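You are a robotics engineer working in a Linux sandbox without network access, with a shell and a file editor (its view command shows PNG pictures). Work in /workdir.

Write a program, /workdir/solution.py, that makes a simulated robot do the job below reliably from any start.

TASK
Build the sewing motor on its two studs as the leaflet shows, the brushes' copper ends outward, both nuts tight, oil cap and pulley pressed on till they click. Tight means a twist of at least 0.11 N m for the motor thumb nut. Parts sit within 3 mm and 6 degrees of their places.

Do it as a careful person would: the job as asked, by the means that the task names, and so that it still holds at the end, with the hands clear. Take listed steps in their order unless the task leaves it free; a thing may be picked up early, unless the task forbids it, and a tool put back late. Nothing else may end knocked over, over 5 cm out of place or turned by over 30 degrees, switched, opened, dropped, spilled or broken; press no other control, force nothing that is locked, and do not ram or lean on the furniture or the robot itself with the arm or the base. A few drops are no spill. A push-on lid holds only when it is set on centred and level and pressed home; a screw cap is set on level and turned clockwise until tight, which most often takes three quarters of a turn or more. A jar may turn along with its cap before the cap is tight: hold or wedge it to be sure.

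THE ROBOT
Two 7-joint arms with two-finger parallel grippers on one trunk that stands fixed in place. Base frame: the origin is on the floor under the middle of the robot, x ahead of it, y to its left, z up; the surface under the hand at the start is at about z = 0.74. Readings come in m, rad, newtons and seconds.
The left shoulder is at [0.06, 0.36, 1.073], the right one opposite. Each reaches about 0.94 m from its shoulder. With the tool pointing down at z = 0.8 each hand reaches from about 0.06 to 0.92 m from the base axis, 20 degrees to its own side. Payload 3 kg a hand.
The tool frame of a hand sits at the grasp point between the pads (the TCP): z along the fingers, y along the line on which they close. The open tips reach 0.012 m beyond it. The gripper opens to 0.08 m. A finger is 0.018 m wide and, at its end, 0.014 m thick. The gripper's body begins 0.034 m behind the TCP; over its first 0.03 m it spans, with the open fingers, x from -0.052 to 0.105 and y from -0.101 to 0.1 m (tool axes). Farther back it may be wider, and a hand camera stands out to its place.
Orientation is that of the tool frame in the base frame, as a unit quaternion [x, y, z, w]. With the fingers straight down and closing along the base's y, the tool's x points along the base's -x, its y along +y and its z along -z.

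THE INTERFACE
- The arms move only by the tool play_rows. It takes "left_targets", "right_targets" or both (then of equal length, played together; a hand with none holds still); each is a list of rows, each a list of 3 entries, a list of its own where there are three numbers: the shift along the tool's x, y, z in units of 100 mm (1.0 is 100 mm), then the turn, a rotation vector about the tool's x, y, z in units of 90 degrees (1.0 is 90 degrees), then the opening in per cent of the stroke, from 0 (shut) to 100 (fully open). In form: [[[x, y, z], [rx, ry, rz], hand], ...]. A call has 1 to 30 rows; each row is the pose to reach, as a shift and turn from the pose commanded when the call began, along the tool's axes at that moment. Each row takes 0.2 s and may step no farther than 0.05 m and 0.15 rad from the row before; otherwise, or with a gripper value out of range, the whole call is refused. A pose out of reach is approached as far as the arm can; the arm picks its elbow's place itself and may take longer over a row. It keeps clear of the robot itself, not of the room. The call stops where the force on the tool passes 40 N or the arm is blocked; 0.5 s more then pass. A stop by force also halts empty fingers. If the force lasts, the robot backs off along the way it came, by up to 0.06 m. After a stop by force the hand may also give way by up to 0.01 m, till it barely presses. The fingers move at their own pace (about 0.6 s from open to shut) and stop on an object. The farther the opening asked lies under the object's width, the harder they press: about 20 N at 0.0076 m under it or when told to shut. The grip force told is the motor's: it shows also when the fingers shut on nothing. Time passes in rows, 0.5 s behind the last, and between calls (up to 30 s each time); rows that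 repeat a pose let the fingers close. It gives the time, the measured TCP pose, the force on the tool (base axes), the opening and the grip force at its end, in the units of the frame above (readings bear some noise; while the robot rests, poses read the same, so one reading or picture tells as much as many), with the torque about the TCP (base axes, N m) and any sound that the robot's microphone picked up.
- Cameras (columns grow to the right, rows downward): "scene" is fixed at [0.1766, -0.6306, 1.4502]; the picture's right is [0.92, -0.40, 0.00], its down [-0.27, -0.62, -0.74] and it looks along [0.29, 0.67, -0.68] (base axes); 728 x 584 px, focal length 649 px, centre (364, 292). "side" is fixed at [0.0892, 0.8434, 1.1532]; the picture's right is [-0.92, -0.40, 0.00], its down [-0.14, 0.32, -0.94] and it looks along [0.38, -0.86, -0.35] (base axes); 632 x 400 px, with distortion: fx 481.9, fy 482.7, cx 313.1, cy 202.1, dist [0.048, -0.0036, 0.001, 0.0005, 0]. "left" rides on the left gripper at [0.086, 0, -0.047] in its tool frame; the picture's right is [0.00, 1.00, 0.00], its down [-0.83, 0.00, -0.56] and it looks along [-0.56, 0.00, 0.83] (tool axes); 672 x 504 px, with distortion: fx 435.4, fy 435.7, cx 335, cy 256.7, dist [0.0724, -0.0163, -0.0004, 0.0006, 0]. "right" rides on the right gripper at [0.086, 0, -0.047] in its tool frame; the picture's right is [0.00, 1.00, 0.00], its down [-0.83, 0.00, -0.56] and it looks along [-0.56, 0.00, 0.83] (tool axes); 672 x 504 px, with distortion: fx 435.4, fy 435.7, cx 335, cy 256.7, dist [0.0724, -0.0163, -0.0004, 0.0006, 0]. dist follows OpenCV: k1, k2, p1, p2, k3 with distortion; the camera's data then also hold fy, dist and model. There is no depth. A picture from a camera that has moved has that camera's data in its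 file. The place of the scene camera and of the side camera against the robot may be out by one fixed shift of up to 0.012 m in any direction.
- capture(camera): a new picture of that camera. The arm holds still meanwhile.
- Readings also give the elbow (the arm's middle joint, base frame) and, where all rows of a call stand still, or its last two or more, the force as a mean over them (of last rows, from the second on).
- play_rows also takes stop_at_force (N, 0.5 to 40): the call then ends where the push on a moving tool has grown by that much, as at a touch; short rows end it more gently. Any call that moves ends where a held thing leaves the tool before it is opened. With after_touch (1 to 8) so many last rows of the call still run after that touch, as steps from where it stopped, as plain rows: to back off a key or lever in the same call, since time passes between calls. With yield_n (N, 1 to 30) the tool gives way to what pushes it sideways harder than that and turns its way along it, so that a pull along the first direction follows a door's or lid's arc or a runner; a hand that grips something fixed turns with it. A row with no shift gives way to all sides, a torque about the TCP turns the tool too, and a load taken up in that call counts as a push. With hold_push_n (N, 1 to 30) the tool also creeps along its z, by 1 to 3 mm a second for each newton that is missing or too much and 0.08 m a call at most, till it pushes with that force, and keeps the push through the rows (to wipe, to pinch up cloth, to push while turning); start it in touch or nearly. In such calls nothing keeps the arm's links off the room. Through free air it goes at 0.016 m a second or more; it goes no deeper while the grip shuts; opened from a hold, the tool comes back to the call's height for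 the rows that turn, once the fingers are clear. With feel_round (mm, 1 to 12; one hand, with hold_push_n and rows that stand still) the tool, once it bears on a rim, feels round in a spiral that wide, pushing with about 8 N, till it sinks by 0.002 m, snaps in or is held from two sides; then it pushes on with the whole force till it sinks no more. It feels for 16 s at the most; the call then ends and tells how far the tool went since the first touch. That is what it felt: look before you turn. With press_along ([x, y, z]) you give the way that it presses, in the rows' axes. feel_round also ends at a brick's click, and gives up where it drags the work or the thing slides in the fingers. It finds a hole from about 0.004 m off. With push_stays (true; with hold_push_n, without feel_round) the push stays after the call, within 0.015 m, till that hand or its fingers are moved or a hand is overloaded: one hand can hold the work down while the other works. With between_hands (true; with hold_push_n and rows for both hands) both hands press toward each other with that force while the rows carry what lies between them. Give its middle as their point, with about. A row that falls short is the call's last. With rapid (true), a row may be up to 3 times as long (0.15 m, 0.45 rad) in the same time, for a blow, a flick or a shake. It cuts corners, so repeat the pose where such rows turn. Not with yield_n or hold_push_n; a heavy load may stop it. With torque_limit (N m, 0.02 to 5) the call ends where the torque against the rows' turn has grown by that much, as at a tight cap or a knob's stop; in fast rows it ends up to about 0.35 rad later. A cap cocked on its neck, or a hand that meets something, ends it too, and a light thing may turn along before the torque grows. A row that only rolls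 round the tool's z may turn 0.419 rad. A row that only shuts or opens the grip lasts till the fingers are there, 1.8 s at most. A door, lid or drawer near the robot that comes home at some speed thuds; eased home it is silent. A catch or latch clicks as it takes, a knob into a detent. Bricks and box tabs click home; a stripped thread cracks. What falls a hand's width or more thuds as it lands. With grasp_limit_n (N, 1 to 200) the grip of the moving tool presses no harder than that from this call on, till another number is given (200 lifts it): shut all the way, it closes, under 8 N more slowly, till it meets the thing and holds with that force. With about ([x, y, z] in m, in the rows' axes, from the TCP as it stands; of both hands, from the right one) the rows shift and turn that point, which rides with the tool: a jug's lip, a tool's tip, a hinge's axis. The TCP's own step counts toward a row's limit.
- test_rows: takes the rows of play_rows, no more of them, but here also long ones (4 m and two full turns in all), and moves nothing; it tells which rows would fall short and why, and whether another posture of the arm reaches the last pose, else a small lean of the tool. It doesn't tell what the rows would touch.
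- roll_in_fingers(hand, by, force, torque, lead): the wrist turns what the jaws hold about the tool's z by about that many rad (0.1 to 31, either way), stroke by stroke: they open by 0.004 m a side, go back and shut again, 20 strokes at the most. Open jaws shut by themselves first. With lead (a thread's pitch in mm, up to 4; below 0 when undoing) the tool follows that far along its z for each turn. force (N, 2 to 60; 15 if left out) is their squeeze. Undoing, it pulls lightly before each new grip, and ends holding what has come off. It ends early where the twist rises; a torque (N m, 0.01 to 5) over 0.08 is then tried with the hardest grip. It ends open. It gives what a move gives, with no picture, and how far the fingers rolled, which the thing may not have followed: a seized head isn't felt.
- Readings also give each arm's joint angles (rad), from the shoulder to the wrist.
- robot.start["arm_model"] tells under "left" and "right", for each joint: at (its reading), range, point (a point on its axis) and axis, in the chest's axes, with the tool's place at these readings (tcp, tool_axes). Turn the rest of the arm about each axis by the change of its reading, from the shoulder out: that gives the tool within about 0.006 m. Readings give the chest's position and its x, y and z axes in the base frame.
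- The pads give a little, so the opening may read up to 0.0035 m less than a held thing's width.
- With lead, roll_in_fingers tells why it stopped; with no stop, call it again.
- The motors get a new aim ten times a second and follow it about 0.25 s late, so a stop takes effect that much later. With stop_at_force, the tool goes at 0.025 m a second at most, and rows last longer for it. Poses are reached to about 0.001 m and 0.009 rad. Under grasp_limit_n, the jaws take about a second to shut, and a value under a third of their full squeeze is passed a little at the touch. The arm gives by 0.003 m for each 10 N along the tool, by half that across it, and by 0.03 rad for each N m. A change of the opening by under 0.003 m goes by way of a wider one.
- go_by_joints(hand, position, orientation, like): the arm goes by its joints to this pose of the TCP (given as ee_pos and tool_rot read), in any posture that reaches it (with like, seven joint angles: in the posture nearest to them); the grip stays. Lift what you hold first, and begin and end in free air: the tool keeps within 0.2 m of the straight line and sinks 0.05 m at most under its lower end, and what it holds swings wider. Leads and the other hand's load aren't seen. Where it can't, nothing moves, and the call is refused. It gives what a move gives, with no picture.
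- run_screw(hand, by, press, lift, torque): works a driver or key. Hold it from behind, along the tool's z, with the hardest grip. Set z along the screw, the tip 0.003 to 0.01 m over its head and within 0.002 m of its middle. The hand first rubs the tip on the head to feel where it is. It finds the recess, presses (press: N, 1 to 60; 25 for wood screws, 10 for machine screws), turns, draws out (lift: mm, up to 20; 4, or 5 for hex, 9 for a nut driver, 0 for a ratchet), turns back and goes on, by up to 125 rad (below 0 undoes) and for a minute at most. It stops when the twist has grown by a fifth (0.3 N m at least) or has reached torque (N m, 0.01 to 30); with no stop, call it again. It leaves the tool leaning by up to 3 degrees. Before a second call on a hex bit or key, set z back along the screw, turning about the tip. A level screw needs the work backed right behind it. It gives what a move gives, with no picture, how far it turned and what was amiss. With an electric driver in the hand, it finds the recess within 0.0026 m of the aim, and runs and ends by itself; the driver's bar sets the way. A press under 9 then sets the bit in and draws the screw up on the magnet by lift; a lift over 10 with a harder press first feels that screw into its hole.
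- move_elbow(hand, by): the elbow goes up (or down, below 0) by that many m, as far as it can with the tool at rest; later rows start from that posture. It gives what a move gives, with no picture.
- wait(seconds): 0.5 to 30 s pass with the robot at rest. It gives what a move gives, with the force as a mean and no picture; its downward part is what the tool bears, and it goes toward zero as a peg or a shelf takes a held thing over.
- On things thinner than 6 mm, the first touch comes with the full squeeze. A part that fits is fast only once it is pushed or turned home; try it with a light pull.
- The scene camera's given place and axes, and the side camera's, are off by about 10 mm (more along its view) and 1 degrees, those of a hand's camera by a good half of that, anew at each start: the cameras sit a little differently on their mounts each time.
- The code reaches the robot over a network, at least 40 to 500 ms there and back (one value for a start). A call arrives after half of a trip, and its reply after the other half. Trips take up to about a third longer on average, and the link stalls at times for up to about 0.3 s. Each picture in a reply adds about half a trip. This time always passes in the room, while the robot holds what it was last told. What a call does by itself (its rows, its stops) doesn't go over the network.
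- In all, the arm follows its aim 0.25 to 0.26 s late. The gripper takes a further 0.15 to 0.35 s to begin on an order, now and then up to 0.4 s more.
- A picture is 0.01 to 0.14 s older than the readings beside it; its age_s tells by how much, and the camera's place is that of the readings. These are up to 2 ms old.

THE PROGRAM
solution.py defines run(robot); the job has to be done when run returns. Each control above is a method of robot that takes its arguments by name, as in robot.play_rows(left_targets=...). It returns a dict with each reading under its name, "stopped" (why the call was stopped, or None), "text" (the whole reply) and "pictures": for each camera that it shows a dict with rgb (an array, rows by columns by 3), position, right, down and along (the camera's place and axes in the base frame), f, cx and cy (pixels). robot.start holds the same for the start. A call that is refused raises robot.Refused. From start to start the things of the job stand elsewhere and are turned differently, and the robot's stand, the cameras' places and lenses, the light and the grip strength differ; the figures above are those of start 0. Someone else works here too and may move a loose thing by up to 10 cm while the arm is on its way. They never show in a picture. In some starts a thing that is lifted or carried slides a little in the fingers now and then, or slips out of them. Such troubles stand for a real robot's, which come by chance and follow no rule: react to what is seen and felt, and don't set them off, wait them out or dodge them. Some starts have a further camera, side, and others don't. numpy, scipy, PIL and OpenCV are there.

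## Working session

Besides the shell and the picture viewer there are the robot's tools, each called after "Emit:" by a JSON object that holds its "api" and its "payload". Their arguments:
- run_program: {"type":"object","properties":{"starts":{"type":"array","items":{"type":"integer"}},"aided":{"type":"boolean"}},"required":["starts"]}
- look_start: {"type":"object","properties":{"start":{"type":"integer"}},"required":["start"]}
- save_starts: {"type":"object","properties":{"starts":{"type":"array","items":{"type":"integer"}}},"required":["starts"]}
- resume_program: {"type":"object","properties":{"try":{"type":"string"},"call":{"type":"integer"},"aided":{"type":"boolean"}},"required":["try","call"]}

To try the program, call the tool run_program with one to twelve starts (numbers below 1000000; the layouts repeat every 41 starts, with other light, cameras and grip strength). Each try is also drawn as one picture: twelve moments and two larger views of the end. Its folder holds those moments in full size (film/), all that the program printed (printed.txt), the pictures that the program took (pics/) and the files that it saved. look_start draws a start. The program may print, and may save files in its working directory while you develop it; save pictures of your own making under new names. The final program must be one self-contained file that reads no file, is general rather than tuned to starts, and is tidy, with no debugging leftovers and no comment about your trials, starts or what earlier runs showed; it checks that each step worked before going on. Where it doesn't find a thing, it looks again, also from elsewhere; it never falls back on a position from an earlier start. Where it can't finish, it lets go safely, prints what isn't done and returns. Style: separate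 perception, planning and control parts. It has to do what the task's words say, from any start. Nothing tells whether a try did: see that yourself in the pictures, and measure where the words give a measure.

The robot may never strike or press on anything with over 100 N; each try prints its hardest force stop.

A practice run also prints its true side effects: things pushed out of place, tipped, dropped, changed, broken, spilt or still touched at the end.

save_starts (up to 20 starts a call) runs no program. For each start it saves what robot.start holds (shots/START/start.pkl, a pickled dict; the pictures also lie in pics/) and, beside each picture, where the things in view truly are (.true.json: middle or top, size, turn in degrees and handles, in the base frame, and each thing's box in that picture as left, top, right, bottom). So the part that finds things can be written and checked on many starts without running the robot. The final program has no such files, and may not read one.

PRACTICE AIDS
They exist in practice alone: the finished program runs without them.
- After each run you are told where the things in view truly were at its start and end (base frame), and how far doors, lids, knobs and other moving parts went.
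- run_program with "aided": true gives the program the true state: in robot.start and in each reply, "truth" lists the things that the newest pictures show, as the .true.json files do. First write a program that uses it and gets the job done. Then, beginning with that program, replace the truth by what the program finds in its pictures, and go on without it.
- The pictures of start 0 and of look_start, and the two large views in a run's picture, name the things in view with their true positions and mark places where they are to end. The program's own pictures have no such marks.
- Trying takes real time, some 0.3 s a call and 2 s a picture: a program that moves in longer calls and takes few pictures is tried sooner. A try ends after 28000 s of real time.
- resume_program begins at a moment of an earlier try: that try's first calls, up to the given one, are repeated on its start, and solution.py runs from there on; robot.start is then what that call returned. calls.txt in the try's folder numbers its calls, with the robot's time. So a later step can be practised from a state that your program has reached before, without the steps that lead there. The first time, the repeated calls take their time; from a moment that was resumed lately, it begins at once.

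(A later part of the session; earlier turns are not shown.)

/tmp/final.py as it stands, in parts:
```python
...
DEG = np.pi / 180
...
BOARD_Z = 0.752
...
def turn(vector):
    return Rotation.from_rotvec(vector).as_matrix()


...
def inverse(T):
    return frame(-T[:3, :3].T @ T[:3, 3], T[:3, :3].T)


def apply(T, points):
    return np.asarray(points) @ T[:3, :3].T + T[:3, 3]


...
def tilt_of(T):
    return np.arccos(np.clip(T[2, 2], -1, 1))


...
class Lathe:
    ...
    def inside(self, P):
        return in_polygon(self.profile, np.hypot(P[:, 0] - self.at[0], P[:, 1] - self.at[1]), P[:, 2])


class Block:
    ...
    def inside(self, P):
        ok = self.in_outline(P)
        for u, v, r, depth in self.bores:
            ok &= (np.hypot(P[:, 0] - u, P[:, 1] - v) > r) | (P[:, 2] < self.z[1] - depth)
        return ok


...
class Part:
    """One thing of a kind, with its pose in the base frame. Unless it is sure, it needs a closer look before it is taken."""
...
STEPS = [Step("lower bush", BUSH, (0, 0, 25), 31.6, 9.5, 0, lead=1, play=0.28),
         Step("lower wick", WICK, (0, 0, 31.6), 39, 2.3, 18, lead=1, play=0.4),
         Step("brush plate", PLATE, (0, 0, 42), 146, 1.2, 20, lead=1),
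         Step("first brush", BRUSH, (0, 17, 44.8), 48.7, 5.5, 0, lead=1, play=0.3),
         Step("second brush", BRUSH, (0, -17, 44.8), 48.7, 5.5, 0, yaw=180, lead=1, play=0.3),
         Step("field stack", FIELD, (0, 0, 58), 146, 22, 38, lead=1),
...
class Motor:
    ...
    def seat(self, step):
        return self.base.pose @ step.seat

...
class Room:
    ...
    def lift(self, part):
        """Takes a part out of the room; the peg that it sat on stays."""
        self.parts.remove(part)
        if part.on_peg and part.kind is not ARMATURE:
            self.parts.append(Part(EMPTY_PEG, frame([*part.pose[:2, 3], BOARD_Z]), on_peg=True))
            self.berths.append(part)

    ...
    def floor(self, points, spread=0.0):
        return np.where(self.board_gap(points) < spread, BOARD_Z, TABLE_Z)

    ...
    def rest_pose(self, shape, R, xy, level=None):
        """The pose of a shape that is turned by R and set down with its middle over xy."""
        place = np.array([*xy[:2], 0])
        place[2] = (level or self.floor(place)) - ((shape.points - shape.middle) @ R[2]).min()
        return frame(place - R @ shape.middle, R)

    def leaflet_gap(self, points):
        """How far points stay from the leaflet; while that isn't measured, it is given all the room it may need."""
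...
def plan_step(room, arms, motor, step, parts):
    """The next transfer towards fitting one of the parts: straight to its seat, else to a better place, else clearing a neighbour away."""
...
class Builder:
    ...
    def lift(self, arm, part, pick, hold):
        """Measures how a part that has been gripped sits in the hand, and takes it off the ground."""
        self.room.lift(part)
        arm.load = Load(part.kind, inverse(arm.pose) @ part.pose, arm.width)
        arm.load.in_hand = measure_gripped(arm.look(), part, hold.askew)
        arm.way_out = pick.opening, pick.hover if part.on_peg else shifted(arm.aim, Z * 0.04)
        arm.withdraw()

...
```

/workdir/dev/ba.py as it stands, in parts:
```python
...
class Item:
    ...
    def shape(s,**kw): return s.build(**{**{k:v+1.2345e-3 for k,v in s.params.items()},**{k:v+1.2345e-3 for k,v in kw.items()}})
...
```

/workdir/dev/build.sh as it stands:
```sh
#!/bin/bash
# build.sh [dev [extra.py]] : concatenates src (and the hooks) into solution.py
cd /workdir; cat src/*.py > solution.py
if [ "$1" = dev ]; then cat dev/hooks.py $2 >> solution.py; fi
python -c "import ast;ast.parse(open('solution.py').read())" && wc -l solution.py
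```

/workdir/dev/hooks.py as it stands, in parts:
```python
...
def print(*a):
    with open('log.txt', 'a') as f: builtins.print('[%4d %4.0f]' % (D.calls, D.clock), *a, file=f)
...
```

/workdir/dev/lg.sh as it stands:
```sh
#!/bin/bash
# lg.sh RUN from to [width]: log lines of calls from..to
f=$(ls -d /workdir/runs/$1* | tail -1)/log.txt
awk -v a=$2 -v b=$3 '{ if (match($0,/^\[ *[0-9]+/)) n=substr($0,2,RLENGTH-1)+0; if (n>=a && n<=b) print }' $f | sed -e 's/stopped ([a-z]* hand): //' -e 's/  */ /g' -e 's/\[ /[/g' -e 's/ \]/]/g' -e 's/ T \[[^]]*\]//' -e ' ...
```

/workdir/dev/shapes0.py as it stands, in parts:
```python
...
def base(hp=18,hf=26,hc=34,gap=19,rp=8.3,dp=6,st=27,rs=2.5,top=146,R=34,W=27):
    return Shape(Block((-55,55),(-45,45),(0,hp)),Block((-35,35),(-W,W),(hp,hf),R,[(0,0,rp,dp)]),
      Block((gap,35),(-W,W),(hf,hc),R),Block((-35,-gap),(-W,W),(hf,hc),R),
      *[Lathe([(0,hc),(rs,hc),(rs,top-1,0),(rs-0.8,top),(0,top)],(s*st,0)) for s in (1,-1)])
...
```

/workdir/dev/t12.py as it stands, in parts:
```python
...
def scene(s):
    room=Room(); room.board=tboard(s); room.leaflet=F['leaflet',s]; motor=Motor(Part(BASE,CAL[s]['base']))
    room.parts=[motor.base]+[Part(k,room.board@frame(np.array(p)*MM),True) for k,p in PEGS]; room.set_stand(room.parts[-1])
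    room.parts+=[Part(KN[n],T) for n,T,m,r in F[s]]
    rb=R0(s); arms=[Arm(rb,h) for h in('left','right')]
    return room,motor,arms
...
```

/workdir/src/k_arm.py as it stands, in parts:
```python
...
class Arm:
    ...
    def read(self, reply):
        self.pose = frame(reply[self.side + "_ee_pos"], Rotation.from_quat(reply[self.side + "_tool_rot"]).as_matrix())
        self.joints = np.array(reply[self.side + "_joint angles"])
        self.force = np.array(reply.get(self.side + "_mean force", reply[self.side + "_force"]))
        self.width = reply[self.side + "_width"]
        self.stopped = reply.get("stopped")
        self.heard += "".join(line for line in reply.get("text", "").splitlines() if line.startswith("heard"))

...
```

```bash
cd /workdir; export OMP_NUM_THREADS=1 OPENBLAS_NUM_THREADS=1; bash dev/build.sh dev; cat dev/t52.py; bash dev/lg.sh 038_start248 640 660; ls runs/038_start248/looks | tail -8; python dev/lk.py 038_start248 $(ls runs/038_start248/looks | tail -9 | head -4 | sed 's/^0*//; s/.pkl//')
```

```text
2947 solution.py
exec(open('/workdir/dev/lk.py').read().split("if __name__")[0])
b=undump(rdir('038_start248')+'/state/730.pkl'); room=b.room
p=b.loose(SLEEVE)[0]; print(desc(p)); print(p.pose)
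print('board',room.board[:3,3],'leaflet',room.leaflet)
print('local',apply(inverse(room.board),p.middle),'leaf gap',room.leaflet_gap(p.middle))
for r,a in ((True,False),(False,False),(False,True)):
    H=shifting_holds(room,p,r,a); print(r,a,len(H))
    for h in H[:30]:
        P=(squared(p)@h.tool)[None]
        print('   lean %.0f head %.0f'%(lean(P[0]),yaw_of(P[0])/DEG), mm(P[0][:3,3]), mm(room.fixed_gap(P,hand_boxes(h.width+0.004))), [mm(room.fixed_gap(P,hand_boxes(h.width+0.004)[k:k+1]))[0] for k in range(10)])
[642 868] . go_by_joints z188.4 F [-0.3 -0.2 0.5] the held thing left the tool; the commanded pose is now the measured one heard: thud
[643 870] first sleeve: the stud sleeve slipped out
[647 876] seated stud sleeve at [528.4 60.1 131.] tilt 0 yaw 94 m0.05 truth-[57.6 -73.1 -137.] tilt90 off [0. -0.1 1.1]
[650 883] seated stud sleeve at [528.5 60.9 130.6] tilt 0 yaw 93 m0.04 truth-[57.5 -73.9 -136.6] tilt90 off [-0. 0.4 0.6]
[650 883] first sleeve: the first sleeve isn't in its place
[650 883] > look_near
[653 888] refresh 1 views: missing ['stud sleeve'] new []
[656 892] refresh 2 views: missing [] new ['stud sleeve at [585.8 -13.3 -6.2] tilt 90 yaw 172 m0.44 truth-[0.2 0.3 0.2] tilt90']
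0720.pkl
0724.pkl
0729.pkl
0734.pkl
0737.pkl
0740.pkl
0743.pkl
0746.pkl
```

View /tmp/m.png

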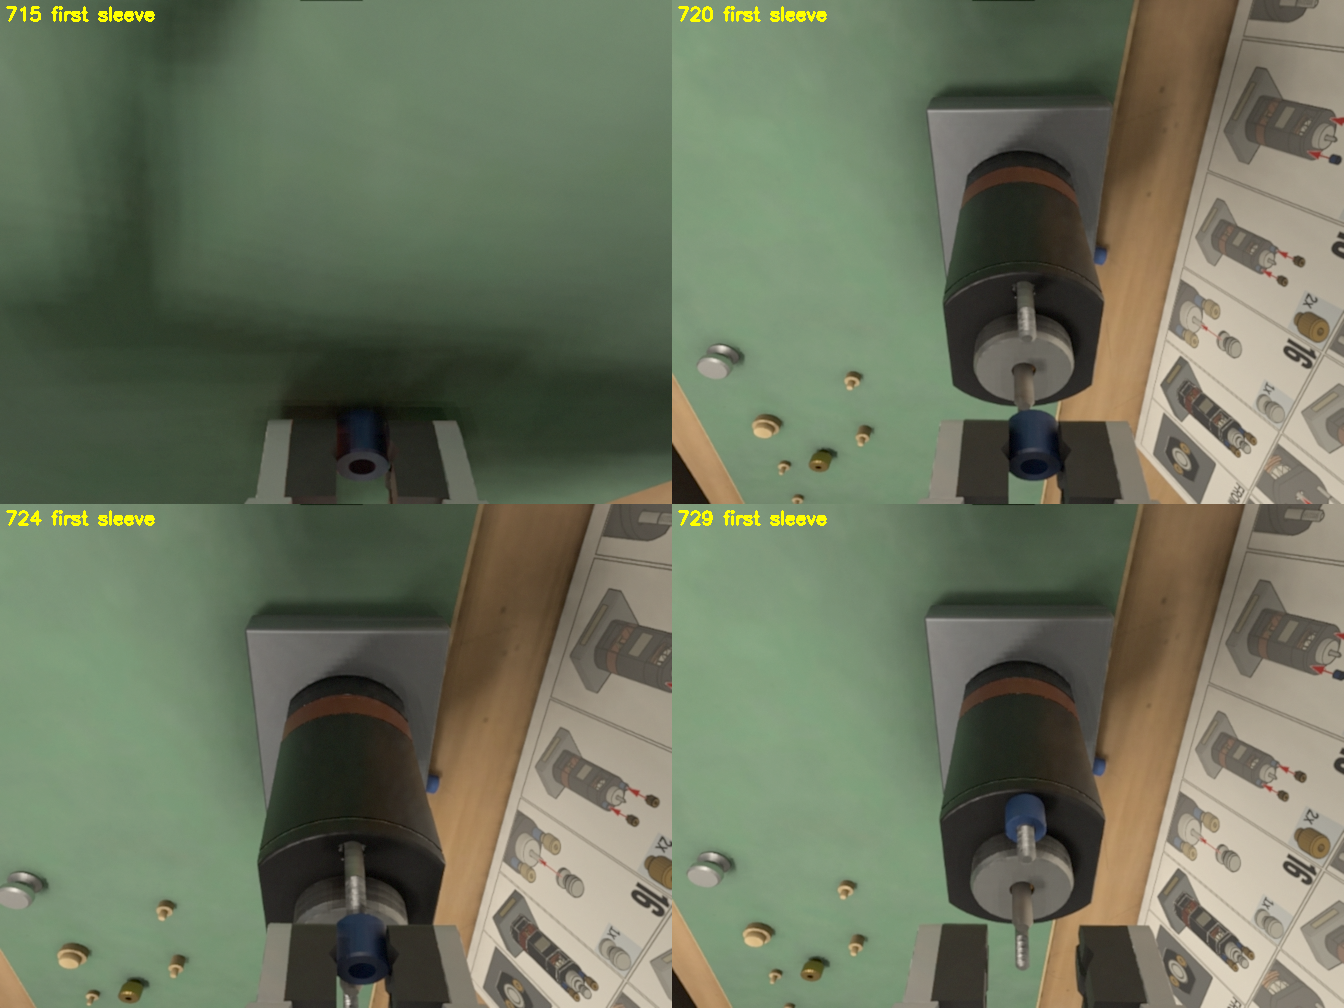

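```bash
cd /workdir; cat dev/r12.sh; cat dev/t12.py 2>/dev/null | head -60; ls /tmp/r12* /tmp/t12* 2>/dev/null; cat src/f_kin.py | sed -n 1,110p
```

```text
export OMP_NUM_THREADS=1 OPENBLAS_NUM_THREADS=1; (python dev/t12.py 41 61 > /tmp/a12.txt 2>&1 &  python dev/t12.py 61 81 > /tmp/b12.txt 2>&1; wait); cat /tmp/a12.txt /tmp/b12.txt
# planner test on found poses
exec(open('/workdir/dev/p0.py').read())
F=pickle.load(open('/workdir/dev/found.pkl','rb')); KN={k.name:k for k in LOOSE}
class R0:
    def __init__(s,k): s.start=pickle.load(open('/workdir/shots/0/start.pkl','rb'))
def scene(s):
    room=Room(); room.board=tboard(s); room.leaflet=F['leaflet',s]; motor=Motor(Part(BASE,CAL[s]['base']))
    room.parts=[motor.base]+[Part(k,room.board@frame(np.array(p)*MM),True) for k,p in PEGS]; room.set_stand(room.parts[-1])
    room.parts+=[Part(KN[n],T) for n,T,m,r in F[s]]
    rb=R0(s); arms=[Arm(rb,h) for h in('left','right')]
    return room,motor,arms
def lean(T): return np.arctan2(T[2,0],-T[2,2])/DEG
if __name__=='__main__':
  for s in range(*map(int,sys.argv[1:])):
    room,motor,arms=scene(s); t=time.time(); out=[]
    for st in STEPS:
        c=[p for p in room.parts if p.kind is st.kind and p not in motor.parts]
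        if not c: out.append('MISSING '+st.name); continue
        part=min(c,key=lambda p:tilt_of(p.pose))
        for n in range(5):
            try: pl=plan_step(room,arms,motor,st,[part])
            except Trouble as e: out.append('**%s: %s'%(st.name,e)); break
            pl.arm.joints=pl.pick.posture
            if pl.put is None:
                if pl.pick.cost>3.5 or pl.pick.opening-pl.hold.width<0.008: out.append('(%s c%.1f o%.0f)'%(st.name,pl.pick.cost,1e3*(pl.pick.opening-pl.hold.width)))
                break
            out.append('%s[%s %s t%.0f l%.0f>%.0f d%.0f c%.0f]'%(('' if pl.part is part else 'BLOCK')+'SKEW'*pl.hold.askew+'SHAFT'*bool(pl.part.kind is ARMATURE and pl.hold.width<0.02),pl.part.kind.name.split()[-1],pl.arm.side[0],tilt_of(pl.part.pose)/DEG,lean(pl.pick.pose),lean(pl.put.pose),tilt_of(pl.down)/DEG,pl.pick.cost))
            pl.part.pose=settled(room,pl.part.shape,pl.down); pl.part.on_peg=pl.part.kind is ARMATURE and tilt_of(pl.down)<0.5
        part.pose=motor.seat(st); motor.parts.append(part)
    print(s,'%.0fs'%(time.time()-t),' '.join(out),flush=True)
/tmp/r12.txt


# ======================================================================================
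# Planning: reach
# ======================================================================================

LEAST_SLACK = 0.06
ANY_HEADING = np.arange(4) * np.pi / 2


def grip_axes(heading, lean=0.0):
    """Tool axes with the fingers down and the camera towards heading; a lean raises the camera's side."""
    return turn(Z * heading) @ turn(Y * -lean) @ np.diag([1.0, -1.0, -1.0])


class Chain:
    """The joints of one arm."""

    def __init__(self, model, chest):
        self.home = np.array(model["at"])
        self.low, self.high = np.array(model["range"]).T
        self.axes = unit(model["axis"])
        self.pivots = np.array(model["point"]) + chest
        self.tool = frame(np.array(model["tcp"]) + chest, np.array(model["tool_axes"]).T)
        self.side = np.sign(self.pivots[0, 1])
        self.cross = np.array([np.cross(np.eye(3), a) for a in self.axes])

    def links(self, Q):
        """For postures Q (n x 7): how each link has moved from the home posture (n x 7 x 4 x 4)."""
        a = (Q - self.home)[..., None, None]
        steps = np.zeros(Q.shape + (4, 4))
        steps[..., :3, :3] = np.eye(3) + np.sin(a) * self.cross + (1 - np.cos(a)) * (self.cross @ self.cross)
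        steps[..., :3, 3] = self.pivots - (steps[..., :3, :3] @ self.pivots[..., None])[..., 0]
        steps[..., 3, 3] = 1
        for k in range(1, 7):
            steps[:, k] = steps[:, k - 1] @ steps[:, k]
        return steps

    def tools(self, Q):
        return self.links(Q)[:, 6] @ self.tool

    def solve(self, poses, Q, rounds=25, ease=0.0):
        """Postures near Q that put the tool at poses, and which of them do; ease steers clear of the limits."""
        Q = np.array(Q, float)
        for k in range(rounds + 1):
            L = self.links(Q)
            T = L[:, 6] @ self.tool
            miss = np.c_[poses[:, :3, 3] - T[:, :3, 3], turn_vector(poses[:, :3, :3] @ T[:, :3, :3].transpose(0, 2, 1))]
            if k == rounds or (not ease and np.abs(miss).max() < 1e-4):
                return Q, np.abs(miss).max(1) < 1e-3
            axes = (L[..., :3, :3] @ self.axes[..., None])[..., 0]
            pivots = (L[..., :3, :3] @ self.pivots[..., None])[..., 0] + L[..., :3, 3]
            J = np.concatenate([np.cross(axes, T[:, None, :3, 3] - pivots), axes], -1)
            pull = np.zeros_like(Q)
            if ease and k < rounds - 4:
                pull = ease * (np.maximum(self.low + 0.6 - Q, 0) - np.maximum(Q - self.high + 0.6, 0))
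                pull[:, 2] -= 0.05 * ease * Q[:, 2]
            Jt = J.transpose(0, 2, 1)
            wanted = miss[..., None] - Jt @ pull[..., None]
            step = pull + (J @ np.linalg.solve(Jt @ J + 3e-4 * np.eye(6), wanted))[..., 0]
            step /= np.maximum(1, np.abs(step).max(1, keepdims=True) / 0.45)
            Q = np.clip(Q + step, self.low, self.high)

    def slack(self, Q):
        """How far the postures stay from the joints' limits and from a straight elbow."""
        return np.minimum(np.minimum(Q - self.low, self.high - Q).min(-1), Q[..., 3] - 0.45)

    def seeds(self, pose):
        """Elbow-up postures from which to look for a pose."""
        way = pose[:3, 3] - 0.2 * pose[:3, 2] - self.pivots[0]
        bearing = -self.side * np.arctan2(way[1], way[0])
        spin = wrap(bearing + self.side * (yaw_of(pose) + np.pi) + 0.8) - 0.8
        spins = [spin] + [s for s in (spin - 2 * np.pi, spin + 2 * np.pi) if self.low[6] - 0.7 < s < self.high[6] + 0.7]
        return np.clip([[bearing - swivel, 0.3, swivel, 2.0, 0, 0.8, s] for s in spins for swivel in (0, 0.9, -0.9)],
                       self.low, self.high)

    def balls(self, Q):
        """Balls that cover the forearm and the wrist: their centres (n x m x 3) and radii."""
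        L = self.links(Q)
        elbow, wrist = ((L[:, k, :3, :3] @ self.pivots[k]) + L[:, k, :3, 3] for k in (3, 5))
        across = L[:, 5, :3, :3] @ self.axes[5]
        centres = [elbow, (2 * elbow + wrist) / 3, (elbow + 2 * wrist) / 3, wrist + 0.06 * across, wrist - 0.06 * across,
                   wrist, (L[:, 6] @ self.tool @ [0, 0, -0.2, 1])[:, :3]]
        return np.stack(centres, 1), np.array([0.09, 0.085, 0.1, 0.07, 0.07, 0.07, 0.07])

    def postures(self, poses, now):
        """For each pose, a posture with room in all joints and near the present one, and its cost (inf: none).

        Reaching far over to the other side, and close to the other arm, costs extra.
        """
        seeds = [self.seeds(T) for T in poses]
        owner = np.repeat(np.arange(len(poses)), [len(s) for s in seeds])
        Q, ok = self.solve(poses[owner], np.vstack(seeds), rounds=18, ease=0.6)
        slack = self.slack(Q)
        cost = 6 * np.maximum(0.4 - slack, 0) + 0.3 * np.abs(Q[:, 2]) + 0.4 * np.abs(Q[:, 4]) + 0.12 * np.abs(Q - now).sum(1)
        flange = (poses[owner] @ [0, 0, -0.15, 1])[:, :2] * [1, -self.side]
        cost += 6 * np.maximum(flange[:, 1] - 0.17, 0) + 30 * np.maximum(0.28 - np.linalg.norm(flange - SHOULDERS[0], axis=1), 0)
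        cost[~ok | (slack < LEAST_SLACK)] = np.inf
        best = [np.flatnonzero(owner == k)[cost[owner == k].argmin()] for k in range(len(poses))]
        return Q[best], cost[best]

    def follows(self, poses, Q):
        """Postures near Q for poses close by, and which of them have room in all joints, or at least as much as Q."""
        found, ok = self.solve(poses, np.broadcast_to(Q, (len(poses), 7)), rounds=12, ease=0.3)
        return found, ok & (self.slack(found) > min(LEAST_SLACK, self.slack(Q) - 0.002))
```

```bash
cd /workdir; export OMP_NUM_THREADS=1 OPENBLAS_NUM_THREADS=1; cat dev/p0.py | head -20; grep -n "^def \|^class \|    def " src/b_geom.py src/e2_find.py; sed -n '/^def overlap/,/^$/p' src/*.py; sed -n '/^class Shape/,/^    def edges/p' src/b_geom.py
```

```text
exec(open('/workdir/dev/all.py').read()); sys.path.insert(0,'/workdir/dev')
from dat import *
TR=pickle.load(open('/workdir/dev/truth.pkl','rb'))
def views_of(s,mounts=None):
    cams={h:Camera(h) for h in ('left','right')}; V=[]
    if mounts:
        for h in cams: cams[h].mount=mounts[h]
    for c in load(s):
        v=View(c,cams[c['hand']],c['tcp'][:3,3],c['width']); v.tag=c['tag']; v.of=c.get('of'); v.truth=c['truth']; V.append(v)
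    return cams,V
def tget(s,n): return [t for t in TR[s] if n in t['name']]
def tboard(s): return frame(np.array(tget(s,'fan')[0]['centre'])*[1,1,0]+[0.015,0.125,BOARD_Z])
def tbase(s):
    b=tget(s,'lower')[0]; return upright([*b['centre'][:2],BOARD_Z],b['yaw']*DEG)
def draw(v,items,zoom=1,box=None,gamma=0.7,screens=()):
    im=(255*(v.rgb/255.)**gamma).astype(np.uint8)
    im[cv2.morphologyEx(v.usable,cv2.MORPH_GRADIENT,np.ones((2,2),np.uint8))>0]=(0,255,255)
    o=np.zeros(2)
    if box is not None:
        c,r=box; o=np.round(np.array(c)-r); im=cv2.warpAffine(im,np.array([[1,0,-o[0]],[0,1,-o[1]]],float),(2*r,2*r))
src/b_geom.py:7:def unit(v):
src/b_geom.py:12:def turn(vector):
src/b_geom.py:16:def turn_vector(R):
src/b_geom.py:20:def frame(p=(0, 0, 0), R=None):
src/b_geom.py:28:def upright(p, yaw=0.0):
src/b_geom.py:32:def inverse(T):
src/b_geom.py:36:def apply(T, points):
src/b_geom.py:40:def shifted(T, by):
src/b_geom.py:44:def at_height(T, z):
src/b_geom.py:48:def nudged(T, step):
src/b_geom.py:53:def gap_between(A, B):
src/b_geom.py:58:def yaw_of(T):
src/b_geom.py:62:def tilt_of(T):
src/b_geom.py:66:def wrap(angle, period=2 * np.pi):
src/b_geom.py:70:def swing(a, b):
src/b_geom.py:79:def in_polygon(polygon, x, y):
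src/b_geom.py:91:def line_edge(a, b, pitch=1.5):
src/b_geom.py:98:def ring_edge(radius, z, at=(0, 0), pitch=1.5):
src/b_geom.py:104:def limb_edges(a, b, at, eye):
src/b_geom.py:118:class Lathe:
src/b_geom.py:123:    def __init__(self, profile, at=(0, 0)):
src/b_geom.py:128:    def edges(self, eye):
src/b_geom.py:135:    def inside(self, P):
src/b_geom.py:139:class Block:
src/b_geom.py:145:    def __init__(self, x, y, z, radius=None, bores=(), plain=False):
src/b_geom.py:161:    def within_outline(self, E):
src/b_geom.py:164:    def in_outline(self, P, margin=0.0):
src/b_geom.py:172:    def edges(self, eye):
src/b_geom.py:176:    def inside(self, P):
src/b_geom.py:183:class Prism:
src/b_geom.py:188:    def __init__(self, profile, half):
src/b_geom.py:193:    def edges(self, eye):
src/b_geom.py:196:    def inside(self, P):
src/b_geom.py:200:class Shape:
src/b_geom.py:205:    def __init__(self, *solids):
src/b_geom.py:215:    def skin(self):
src/b_geom.py:223:    def core(self):
src/b_geom.py:228:    def inside(self, points):
src/b_geom.py:236:    def hides(self, points, eye):
src/b_geom.py:244:    def seen_edges(self, eye):
src/b_geom.py:249:    def sketch(self, eye):
src/e2_find.py:15:def fit(views, shape, pose, spread, axes=np.eye(3), screens=(), reaches=(4, 3, 2, 2)):
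src/e2_find.py:30:def best_of(parts, least=0.0):
src/e2_find.py:35:def seen_in(views, point, margin=0.0):
src/e2_find.py:41:class Sighting(Part):
src/e2_find.py:44:    def __init__(self, room, kind, rest, yaw, xy, level, tip):
src/e2_find.py:49:    def can_rest(self):
src/e2_find.py:56:    def resembles(self, other):
src/e2_find.py:61:    def refine(self, views, screens=()):
src/e2_find.py:71:def in_sight(eye, points, screens):
src/e2_find.py:79:def copper_lead(views, brush, screens):
src/e2_find.py:81:    def warmth(view, points):
src/e2_find.py:90:def colour_merit(views, part, screens=()):
src/e2_find.py:97:def edge_merit(views, part, screens=()):
src/e2_find.py:102:def merit_of(views, part, screens=()):
src/e2_find.py:107:def slid(view, shape, pose, reach):
src/e2_find.py:114:def levels_at(room, shape, rest, point):
src/e2_find.py:124:def guesses(room, view, kind, spot, reach):
src/e2_find.py:144:def silhouette(view, part, grow=0):
src/e2_find.py:154:def busy_spots(room, views, known):
src/e2_find.py:175:def sunk_in(a, b):
src/e2_find.py:183:def overlap(a, b):
src/e2_find.py:189:def best_at(room, views, kind, spot, view, known, reach=None):
src/e2_find.py:203:def likely_spots(kind, spots):
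src/e2_find.py:216:def sightings_of(room, views, kind, count, spots, known):
src/e2_find.py:228:def find_parts(room, views, missing, known, elsewhere=()):
src/e2_find.py:242:def covers(part, view, spot):
src/e2_find.py:248:def share_out(sightings, wanted):
src/e2_find.py:262:def attitudes(kind, step):
src/e2_find.py:269:def coloured_places(views, kind, spot):
src/e2_find.py:283:def tumbled_guesses(room, views, kind, spot):
src/e2_find.py:298:def tumbled_at(room, views, kind, spot, known):
def overlap(a, b):
    """Whether two parts can't both lie on the ground where they are thought to."""
    large = max(a.shape, b.shape, key=lambda shape: shape.radius)
    return sunk_in(a, b) or bool(np.linalg.norm((a.middle - b.middle)[:2]) < 0.4 * np.sort(large.high - large.low)[1])

class Shape:
    """A part: solids in its own frame. It tells which of its edges a camera sees."""

    SIGHT_STEPS = np.r_[0.4, 0.8, np.cumsum(np.linspace(0.6, 3.5, 64)) + 0.8]

    def __init__(self, *solids):
        self.solids = solids
        self.points = np.vstack([E[:, :3] for s in solids for E in s.edges(np.array([0, 0, 1e6]))]) * MM
        self.low, self.high = self.points.min(0), self.points.max(0)
        self.middle = (self.low + self.high) / 2
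        self.radius = np.linalg.norm(self.points - self.middle, axis=1).max()
        self.volume = np.prod(self.high - self.low)
        self._sketches = {}

    def skin(self):
        """Points spread over the surface, some 3 mm apart."""
        axes = [np.arange(low + 0.3 * MM, high, 3 * MM) for low, high in zip(self.low, self.high)]
        grid = np.stack(np.meshgrid(*axes, indexing="ij"), -1)
        solid = self.inside(grid.reshape(-1, 3)).reshape(grid.shape[:3])
        return np.vstack([self.points[::2], grid[solid & ~ndimage.binary_erosion(solid)]])

    def core(self):
        """Some points that lie well within the outline, from whichever side it is seen."""
        points = self.middle + 0.85 * (self.skin - self.middle)
        return points[np.linspace(0, len(points) - 1, 80).astype(int)]

    def inside(self, points):
        near = np.flatnonzero(np.all((points > self.low) & (points < self.high), axis=1))
        out = np.zeros(len(points), bool)
        P = points[near] / MM
        for solid in self.solids:
            out[near] |= solid.inside(P)
        return out

    def hides(self, points, eye):
        """For each point, whether this shape stands between it and the eye (own frame)."""
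        ways = unit(eye - points)
        skip = np.maximum(0, np.sum((self.middle - points) * ways, axis=1) - self.radius)
        steps = skip[:, None] + self.SIGHT_STEPS[self.SIGHT_STEPS * MM < 2 * self.radius] * MM
        probes = points[:, None] + steps[..., None] * ways[:, None]
        return self.inside(probes.reshape(-1, 3)).reshape(steps.shape).any(axis=1)

    def seen_edges(self, eye):
        E = np.vstack([E for solid in self.solids if not solid.plain for E in solid.edges(eye / MM)])
        E[:, :3] *= MM
        return E[~self.hides(E[:, :3], eye)]

    def sketch(self, eye):
        """Some of the edges seen from about where eye is; cheap enough to try many poses."""
        way = np.round(6 * unit(eye - self.middle))
        key = tuple(way)
        if key not in self._sketches:
            edges = self.seen_edges(self.middle + 0.3 * unit(way + 0.01))
            self._sketches[key] = edges[np.linspace(0, len(edges) - 1, min(len(edges), 140)).astype(int)]
        return self._sketches[key]
```

```bash
cd /workdir; export OMP_NUM_THREADS=1 OPENBLAS_NUM_THREADS=1; sed -n 108,200p src/e2_find.py; cat dev/all.py
cat > dev/t53.py <<'E'
# dropped parts near the motor: how often is there a way?
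exec(open('/workdir/dev/t12.py').read().split("if __name__")[0])
def dropped(seed):
    rng=np.random.default_rng(seed); s=41+seed%40
    room,motor,arms=scene(s)
    k=rng.choice([0,1,3,4,7,8,10,11,12,13,14,15,16,17])
    for st in STEPS[:k+1]:
        c=[p for p in room.parts if p.kind is st.kind and p not in motor.parts]
        if not c: return None
        part=c[0]; room.lift(part)
        if st is not STEPS[k]:
            part=Part(st.kind,motor.seat(st)); motor.parts.append(part); room.parts.append(part)
    for _ in range(200):
        xy=motor.base.middle+np.r_[rng.normal(0,0.05,2),0]
        R=turn(Z*rng.uniform(0,6.28))@st.kind.rests[rng.integers(len(st.kind.rests))]
        local=apply(inverse(motor.base.pose),xy)
        on_base=abs(local[0])<0.052 and abs(local[1])<0.042
        p=Part(st.kind,room.rest_pose(st.kind.shape,R,xy,BOARD_Z+0.0217 if on_base else None),sure=True)
        P=apply(p.pose,p.shape.skin)
        if np.linalg.norm(local[:2])<0.03: continue
        if any(o.shape.inside(apply(inverse(o.pose),P)).any() for o in room.parts): continue
        if (P[:,2]-room.floor(P)).min()<-1e-4 or room.leaflet_gap(P).min()<0: continue
        room.parts.append(p); return room,motor,arms,st,p,local,'base' if on_base else 'table' if P[:,2].min()<BOARD_Z-0.005 else 'board'
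if __name__=='__main__':
  for seed in (range(*map(int,sys.argv[1:])) if len(sys.argv)==3 else map(int,sys.argv[1].split(','))):
    d=dropped(seed)
    if not d: continue
    room,motor,arms,st,p,local,where=d; t=time.time()
    try:
        pl=plan_step(room,arms,motor,st,[p]); res='push' if not hasattr(pl,'hold') or pl.hold is None else 'fit' if pl.put is None else 'shift'+'SKEW'*pl.hold.askew+'BLOCK'*(pl.part is not p)
    except Trouble as e: res='NOWAY'
    print(seed,res,st.name,where,np.round(local[:2]*1e3),'tilt %.0f'%(tilt_of(p.pose)/DEG),'%.1fs'%(time.time()-t),flush=True)
E
(timeout 170 python dev/t53.py 0 100 >/tmp/a53.txt 2>&1 & timeout 170 python dev/t53.py 100 200 >/tmp/b53.txt 2>&1; wait); cat /tmp/a53.txt /tmp/b53.txt | awk '{print $2}' | sort | uniq -c; cat /tmp/a53.txt /tmp/b53.txt | grep NOWAY
```

```text
    """Where, within reach, the view bears out a shape best: the merit, and the place of the shape's middle."""
    middle = apply(pose, shape.middle)
    shift, merit = Outline.sketch(view, shape, pose).slide(pose, int(reach * view.scale_at(middle)) + 1)
    return merit, view.on_plane(view.project(middle) + shift, middle[2])[0]


def levels_at(room, shape, rest, point):
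    """The levels on which a shape near point may rest, each with an angle by which it is tipped off the board's edge."""
    half, step = np.ptp(shape.points @ rest[:2].T, axis=0).max() / 2, BOARD_Z - TABLE_Z
    gap = room.board_gap(point)
    levels = [(BOARD_Z, 0)] * bool(gap < 0.014) + [(TABLE_Z, 0)] * bool(gap > -0.008)
    if half > 0.01 and -0.008 < gap < half + 0.008:
        levels += [(TABLE_Z, tip) for tip in np.linspace(np.arcsin(step / (2 * half)), np.arcsin(min(step / half, 0.72)), 3)]
    return levels


def guesses(room, view, kind, spot, reach):
    """For each way that a kind may lie, the best guesses within reach of spot, where the colours suit it too."""
    shape, scale, found = kind.shape, view.scale_at(spot), []
    for rest in kind.rests:
        period = kind.period if abs(rest[2, 2]) > 0.5 else 2 * np.pi
        yaws = np.linspace(0, period, int(np.clip(period * shape.radius * scale / 8, 10 * period / np.pi, 72)) or 1, endpoint=False)
        height = room.floor(spot) - ((shape.points - shape.middle) @ rest[2]).min()
        middle = view.on_plane(view.project(spot), height)[0]
        tries = [(*slid(view, shape, upright(middle, yaw) @ frame(-rest @ shape.middle, rest), reach), yaw) for yaw in yaws]
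        for _, xy, yaw in sorted(tries, key=lambda t: -t[0])[:3]:
            for level, tip in levels_at(room, shape, rest, xy):
                guess = Sighting(room, kind, rest, yaw, xy, level, tip)
                guess.pose = shifted(guess.pose, view.on_plane(view.project(xy), guess.middle[2])[0] - guess.middle)
                merit, middle = slid(view, shape, guess.pose, 0.006)
                guess = Sighting(room, kind, rest, yaw, middle, level, tip)
                guess.merit = merit * colour_merit([view], guess)
                found.append(guess)
    return sorted(found, key=lambda guess: -guess.merit)


def silhouette(view, part, grow=0):
    """The pixels that a part covers."""
    mask = np.zeros(view.usable.shape, np.uint8)
    pixels = view.project(apply(part.pose, part.shape.skin))
    width = int(np.ceil(0.0022 * view.scale_at(part.middle)))
    for u, v in np.unique(np.round(pixels / 2).astype(int) * 2, axis=0):
        cv2.circle(mask, (int(u), int(v)), width + grow, 1, -1)
    return mask > 0


def busy_spots(room, views, known):
    """Places on and round the board where a view has edges of more than one direction that no known part accounts for."""
    spots = []
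    for view in views:
        free = view.usable > 0
        for part in known:
            if np.abs(view.project(part.middle) - view.centre).max() < 450:
                free &= ~silhouette(view, part, 3)
        size = int(0.02 * view.scale_at(view.on_plane(view.centre, BOARD_Z)[0])) | 1
        maps = view.edge_maps[:, View.RIM:-View.RIM, View.RIM:-View.RIM]
        density = np.array([cv2.blur(edges * free.astype(np.float32), (size, size)) for edges in maps]) / 255
        busy = cv2.GaussianBlur(np.minimum(density, np.roll(density, len(density) // 2, axis=0)).max(0), (0, 0), size / 5)
        rows, columns = np.nonzero((busy == cv2.dilate(busy, np.ones((size, size)))) & (busy > 0.055) & free)
        for pixel, strength in zip(np.c_[columns, rows], busy[rows, columns]):
            spot = view.on_plane(pixel, BOARD_Z + 0.005)[0]
            on_leaflet = room.leaflet_gap(np.linspace(view.on_plane(pixel, TABLE_Z)[0], view.eye, 16)).min() < 0.001
            if room.may_hold(spot) and room.headroom(np.linspace(spot, view.eye, 60)).min() > -0.006 and not on_leaflet:
                spots.append((strength, spot, view))
    return spots


def sunk_in(a, b):
    """Whether two parts would take up the same room."""
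    if np.linalg.norm(a.middle - b.middle) > a.shape.radius + b.shape.radius:
        return False
    small, large = sorted((a, b), key=lambda part: part.shape.radius)
    return bool(np.mean(large.shape.inside(apply(inverse(large.pose) @ small.pose, small.shape.core))) > 0.1)


def overlap(a, b):
    """Whether two parts can't both lie on the ground where they are thought to."""
    large = max(a.shape, b.shape, key=lambda shape: shape.radius)
    return sunk_in(a, b) or bool(np.linalg.norm((a.middle - b.middle)[:2]) < 0.4 * np.sort(large.high - large.low)[1])


def best_at(room, views, kind, spot, view, known, reach=None):
    """The best sighting of one kind near a spot that view shows; None if there is no likely one."""
    rough = [guess for guess in guesses(room, view, kind, spot, reach or 0.7 * kind.shape.radius + 0.003)
             if not any(overlap(guess, part) for part in known)]
    started, found = [], []
    for guess in rough:
        alike = [other for other in started if other.rest is guess.rest and (other.level, bool(other.tip)) == (guess.level, bool(guess.tip))]
        if guess.merit > max(0.1, 0.7 * rough[0].merit) and len(alike) < 2 and not any(map(guess.resembles, alike)):
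            started.append(guess)
            near = sorted(seen_in(views, guess.middle), key=lambda view: -view.scale_at(guess.middle))[:3] or [view]
            found.append(guess.refine(near, [p for p in known if np.linalg.norm(p.middle - guess.middle) < 0.13]))
    return best_of(found)
import glob,pickle,time,sys,json,os
import cv2; cv2.setNumThreads(1)
for f in sorted(glob.glob('/workdir/src/*.py')): exec(compile(open(f).read(),f,'exec'))
np.set_printoptions(precision=4,suppress=True,linewidth=200)
     45 NOWAY
     31 fit
     38 shift
      5 shiftSKEW
0 NOWAY first nut board [-72.  -1.] tilt 90 4.1s
1 NOWAY upper bush base [-26.  36.] tilt 90 4.1s
2 NOWAY first nut table [-52.  93.] tilt 90 0.4s
5 NOWAY first sleeve board [-64.  21.] tilt 90 4.8s
7 NOWAY pulley base [-50.  22.] tilt 180 7.1s
9 NOWAY thrust washer board [ 82. -17.] tilt 0 5.2s
10 NOWAY second sleeve base [-38. -22.] tilt 90 4.1s
11 NOWAY lower wick table [71. 57.] tilt 0 2.6s
15 NOWAY pulley board [-44.  69.] tilt 90 1.1s
16 NOWAY upper wick base [ 47. -38.] tilt 0 11.7s
24 NOWAY thrust washer base [52. 24.] tilt 0 4.5s
27 NOWAY lower bush base [ 38. -23.] tilt 90 2.4s
33 NOWAY second nut base [ 7. 40.] tilt 180 15.3s
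34 NOWAY lower bush base [44. 40.] tilt 90 2.7s
36 NOWAY thrust washer base [ 44. -35.] tilt 0 4.8s
37 NOWAY first brush table [-68.  14.] tilt 90 0.5s
38 NOWAY second brush board [ 56. -56.] tilt 90 3.4s
39 NOWAY pulley board [20. 57.] tilt 90 1.3s
40 NOWAY upper wick board [-70.  20.] tilt 0 7.6s
44 NOWAY first sleeve board [-48.  71.] tilt 90 4.2s
51 NOWAY thrust washer board [-19. -54.] tilt 0 3.1s
60 NOWAY first brush base [28. 34.] tilt 90 3.4s
61 NOWAY thrust washer board [-45.  63.] tilt 0 3.0s
62 NOWAY upper bush board [71. 31.] tilt 90 5.3s
65 NOWAY first brush board [-62.   6.] tilt 0 5.9s
66 NOWAY pulley board [ 23. -56.] tilt 180 6.9s
104 NOWAY first sleeve base [-35.  22.] tilt 90 4.5s
106 NOWAY upper wick board [-76. -49.] tilt 0 7.4s
110 NOWAY oil cap board [-11.  61.] tilt 90 5.4s
111 NOWAY upper bush base [ 36. -23.] tilt 0 28.4s
114 NOWAY first brush base [-41. -21.] tilt 90 2.7s
117 NOWAY lower wick table [40. 55.] tilt 0 4.2s
118 NOWAY thrust washer base [ 28. -33.] tilt 0 4.5s
122 NOWAY second nut board [-64.   4.] tilt 90 2.1s
124 NOWAY second nut board [  9. -62.] tilt 90 2.4s
131 NOWAY upper bush table [102.  41.] tilt 90 0.5s
133 NOWAY upper wick base [ 51. -22.] tilt 0 12.0s
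134 NOWAY second sleeve board [ -1. -57.] tilt 90 4.3s
137 NOWAY upper bush base [-46. -14.] tilt 90 4.3s
141 NOWAY thrust washer table [-88.  13.] tilt 0 2.5s
142 NOWAY lower bush board [-64.  15.] tilt 0 19.2s
143 NOWAY second nut board [-64.  29.] tilt 180 12.8s
146 NOWAY second nut base [-41.  39.] tilt 90 2.9s
150 NOWAY upper wick base [37. 33.] tilt 0 10.5s
153 NOWAY first sleeve base [-42. -34.] tilt 90 4.6s
```

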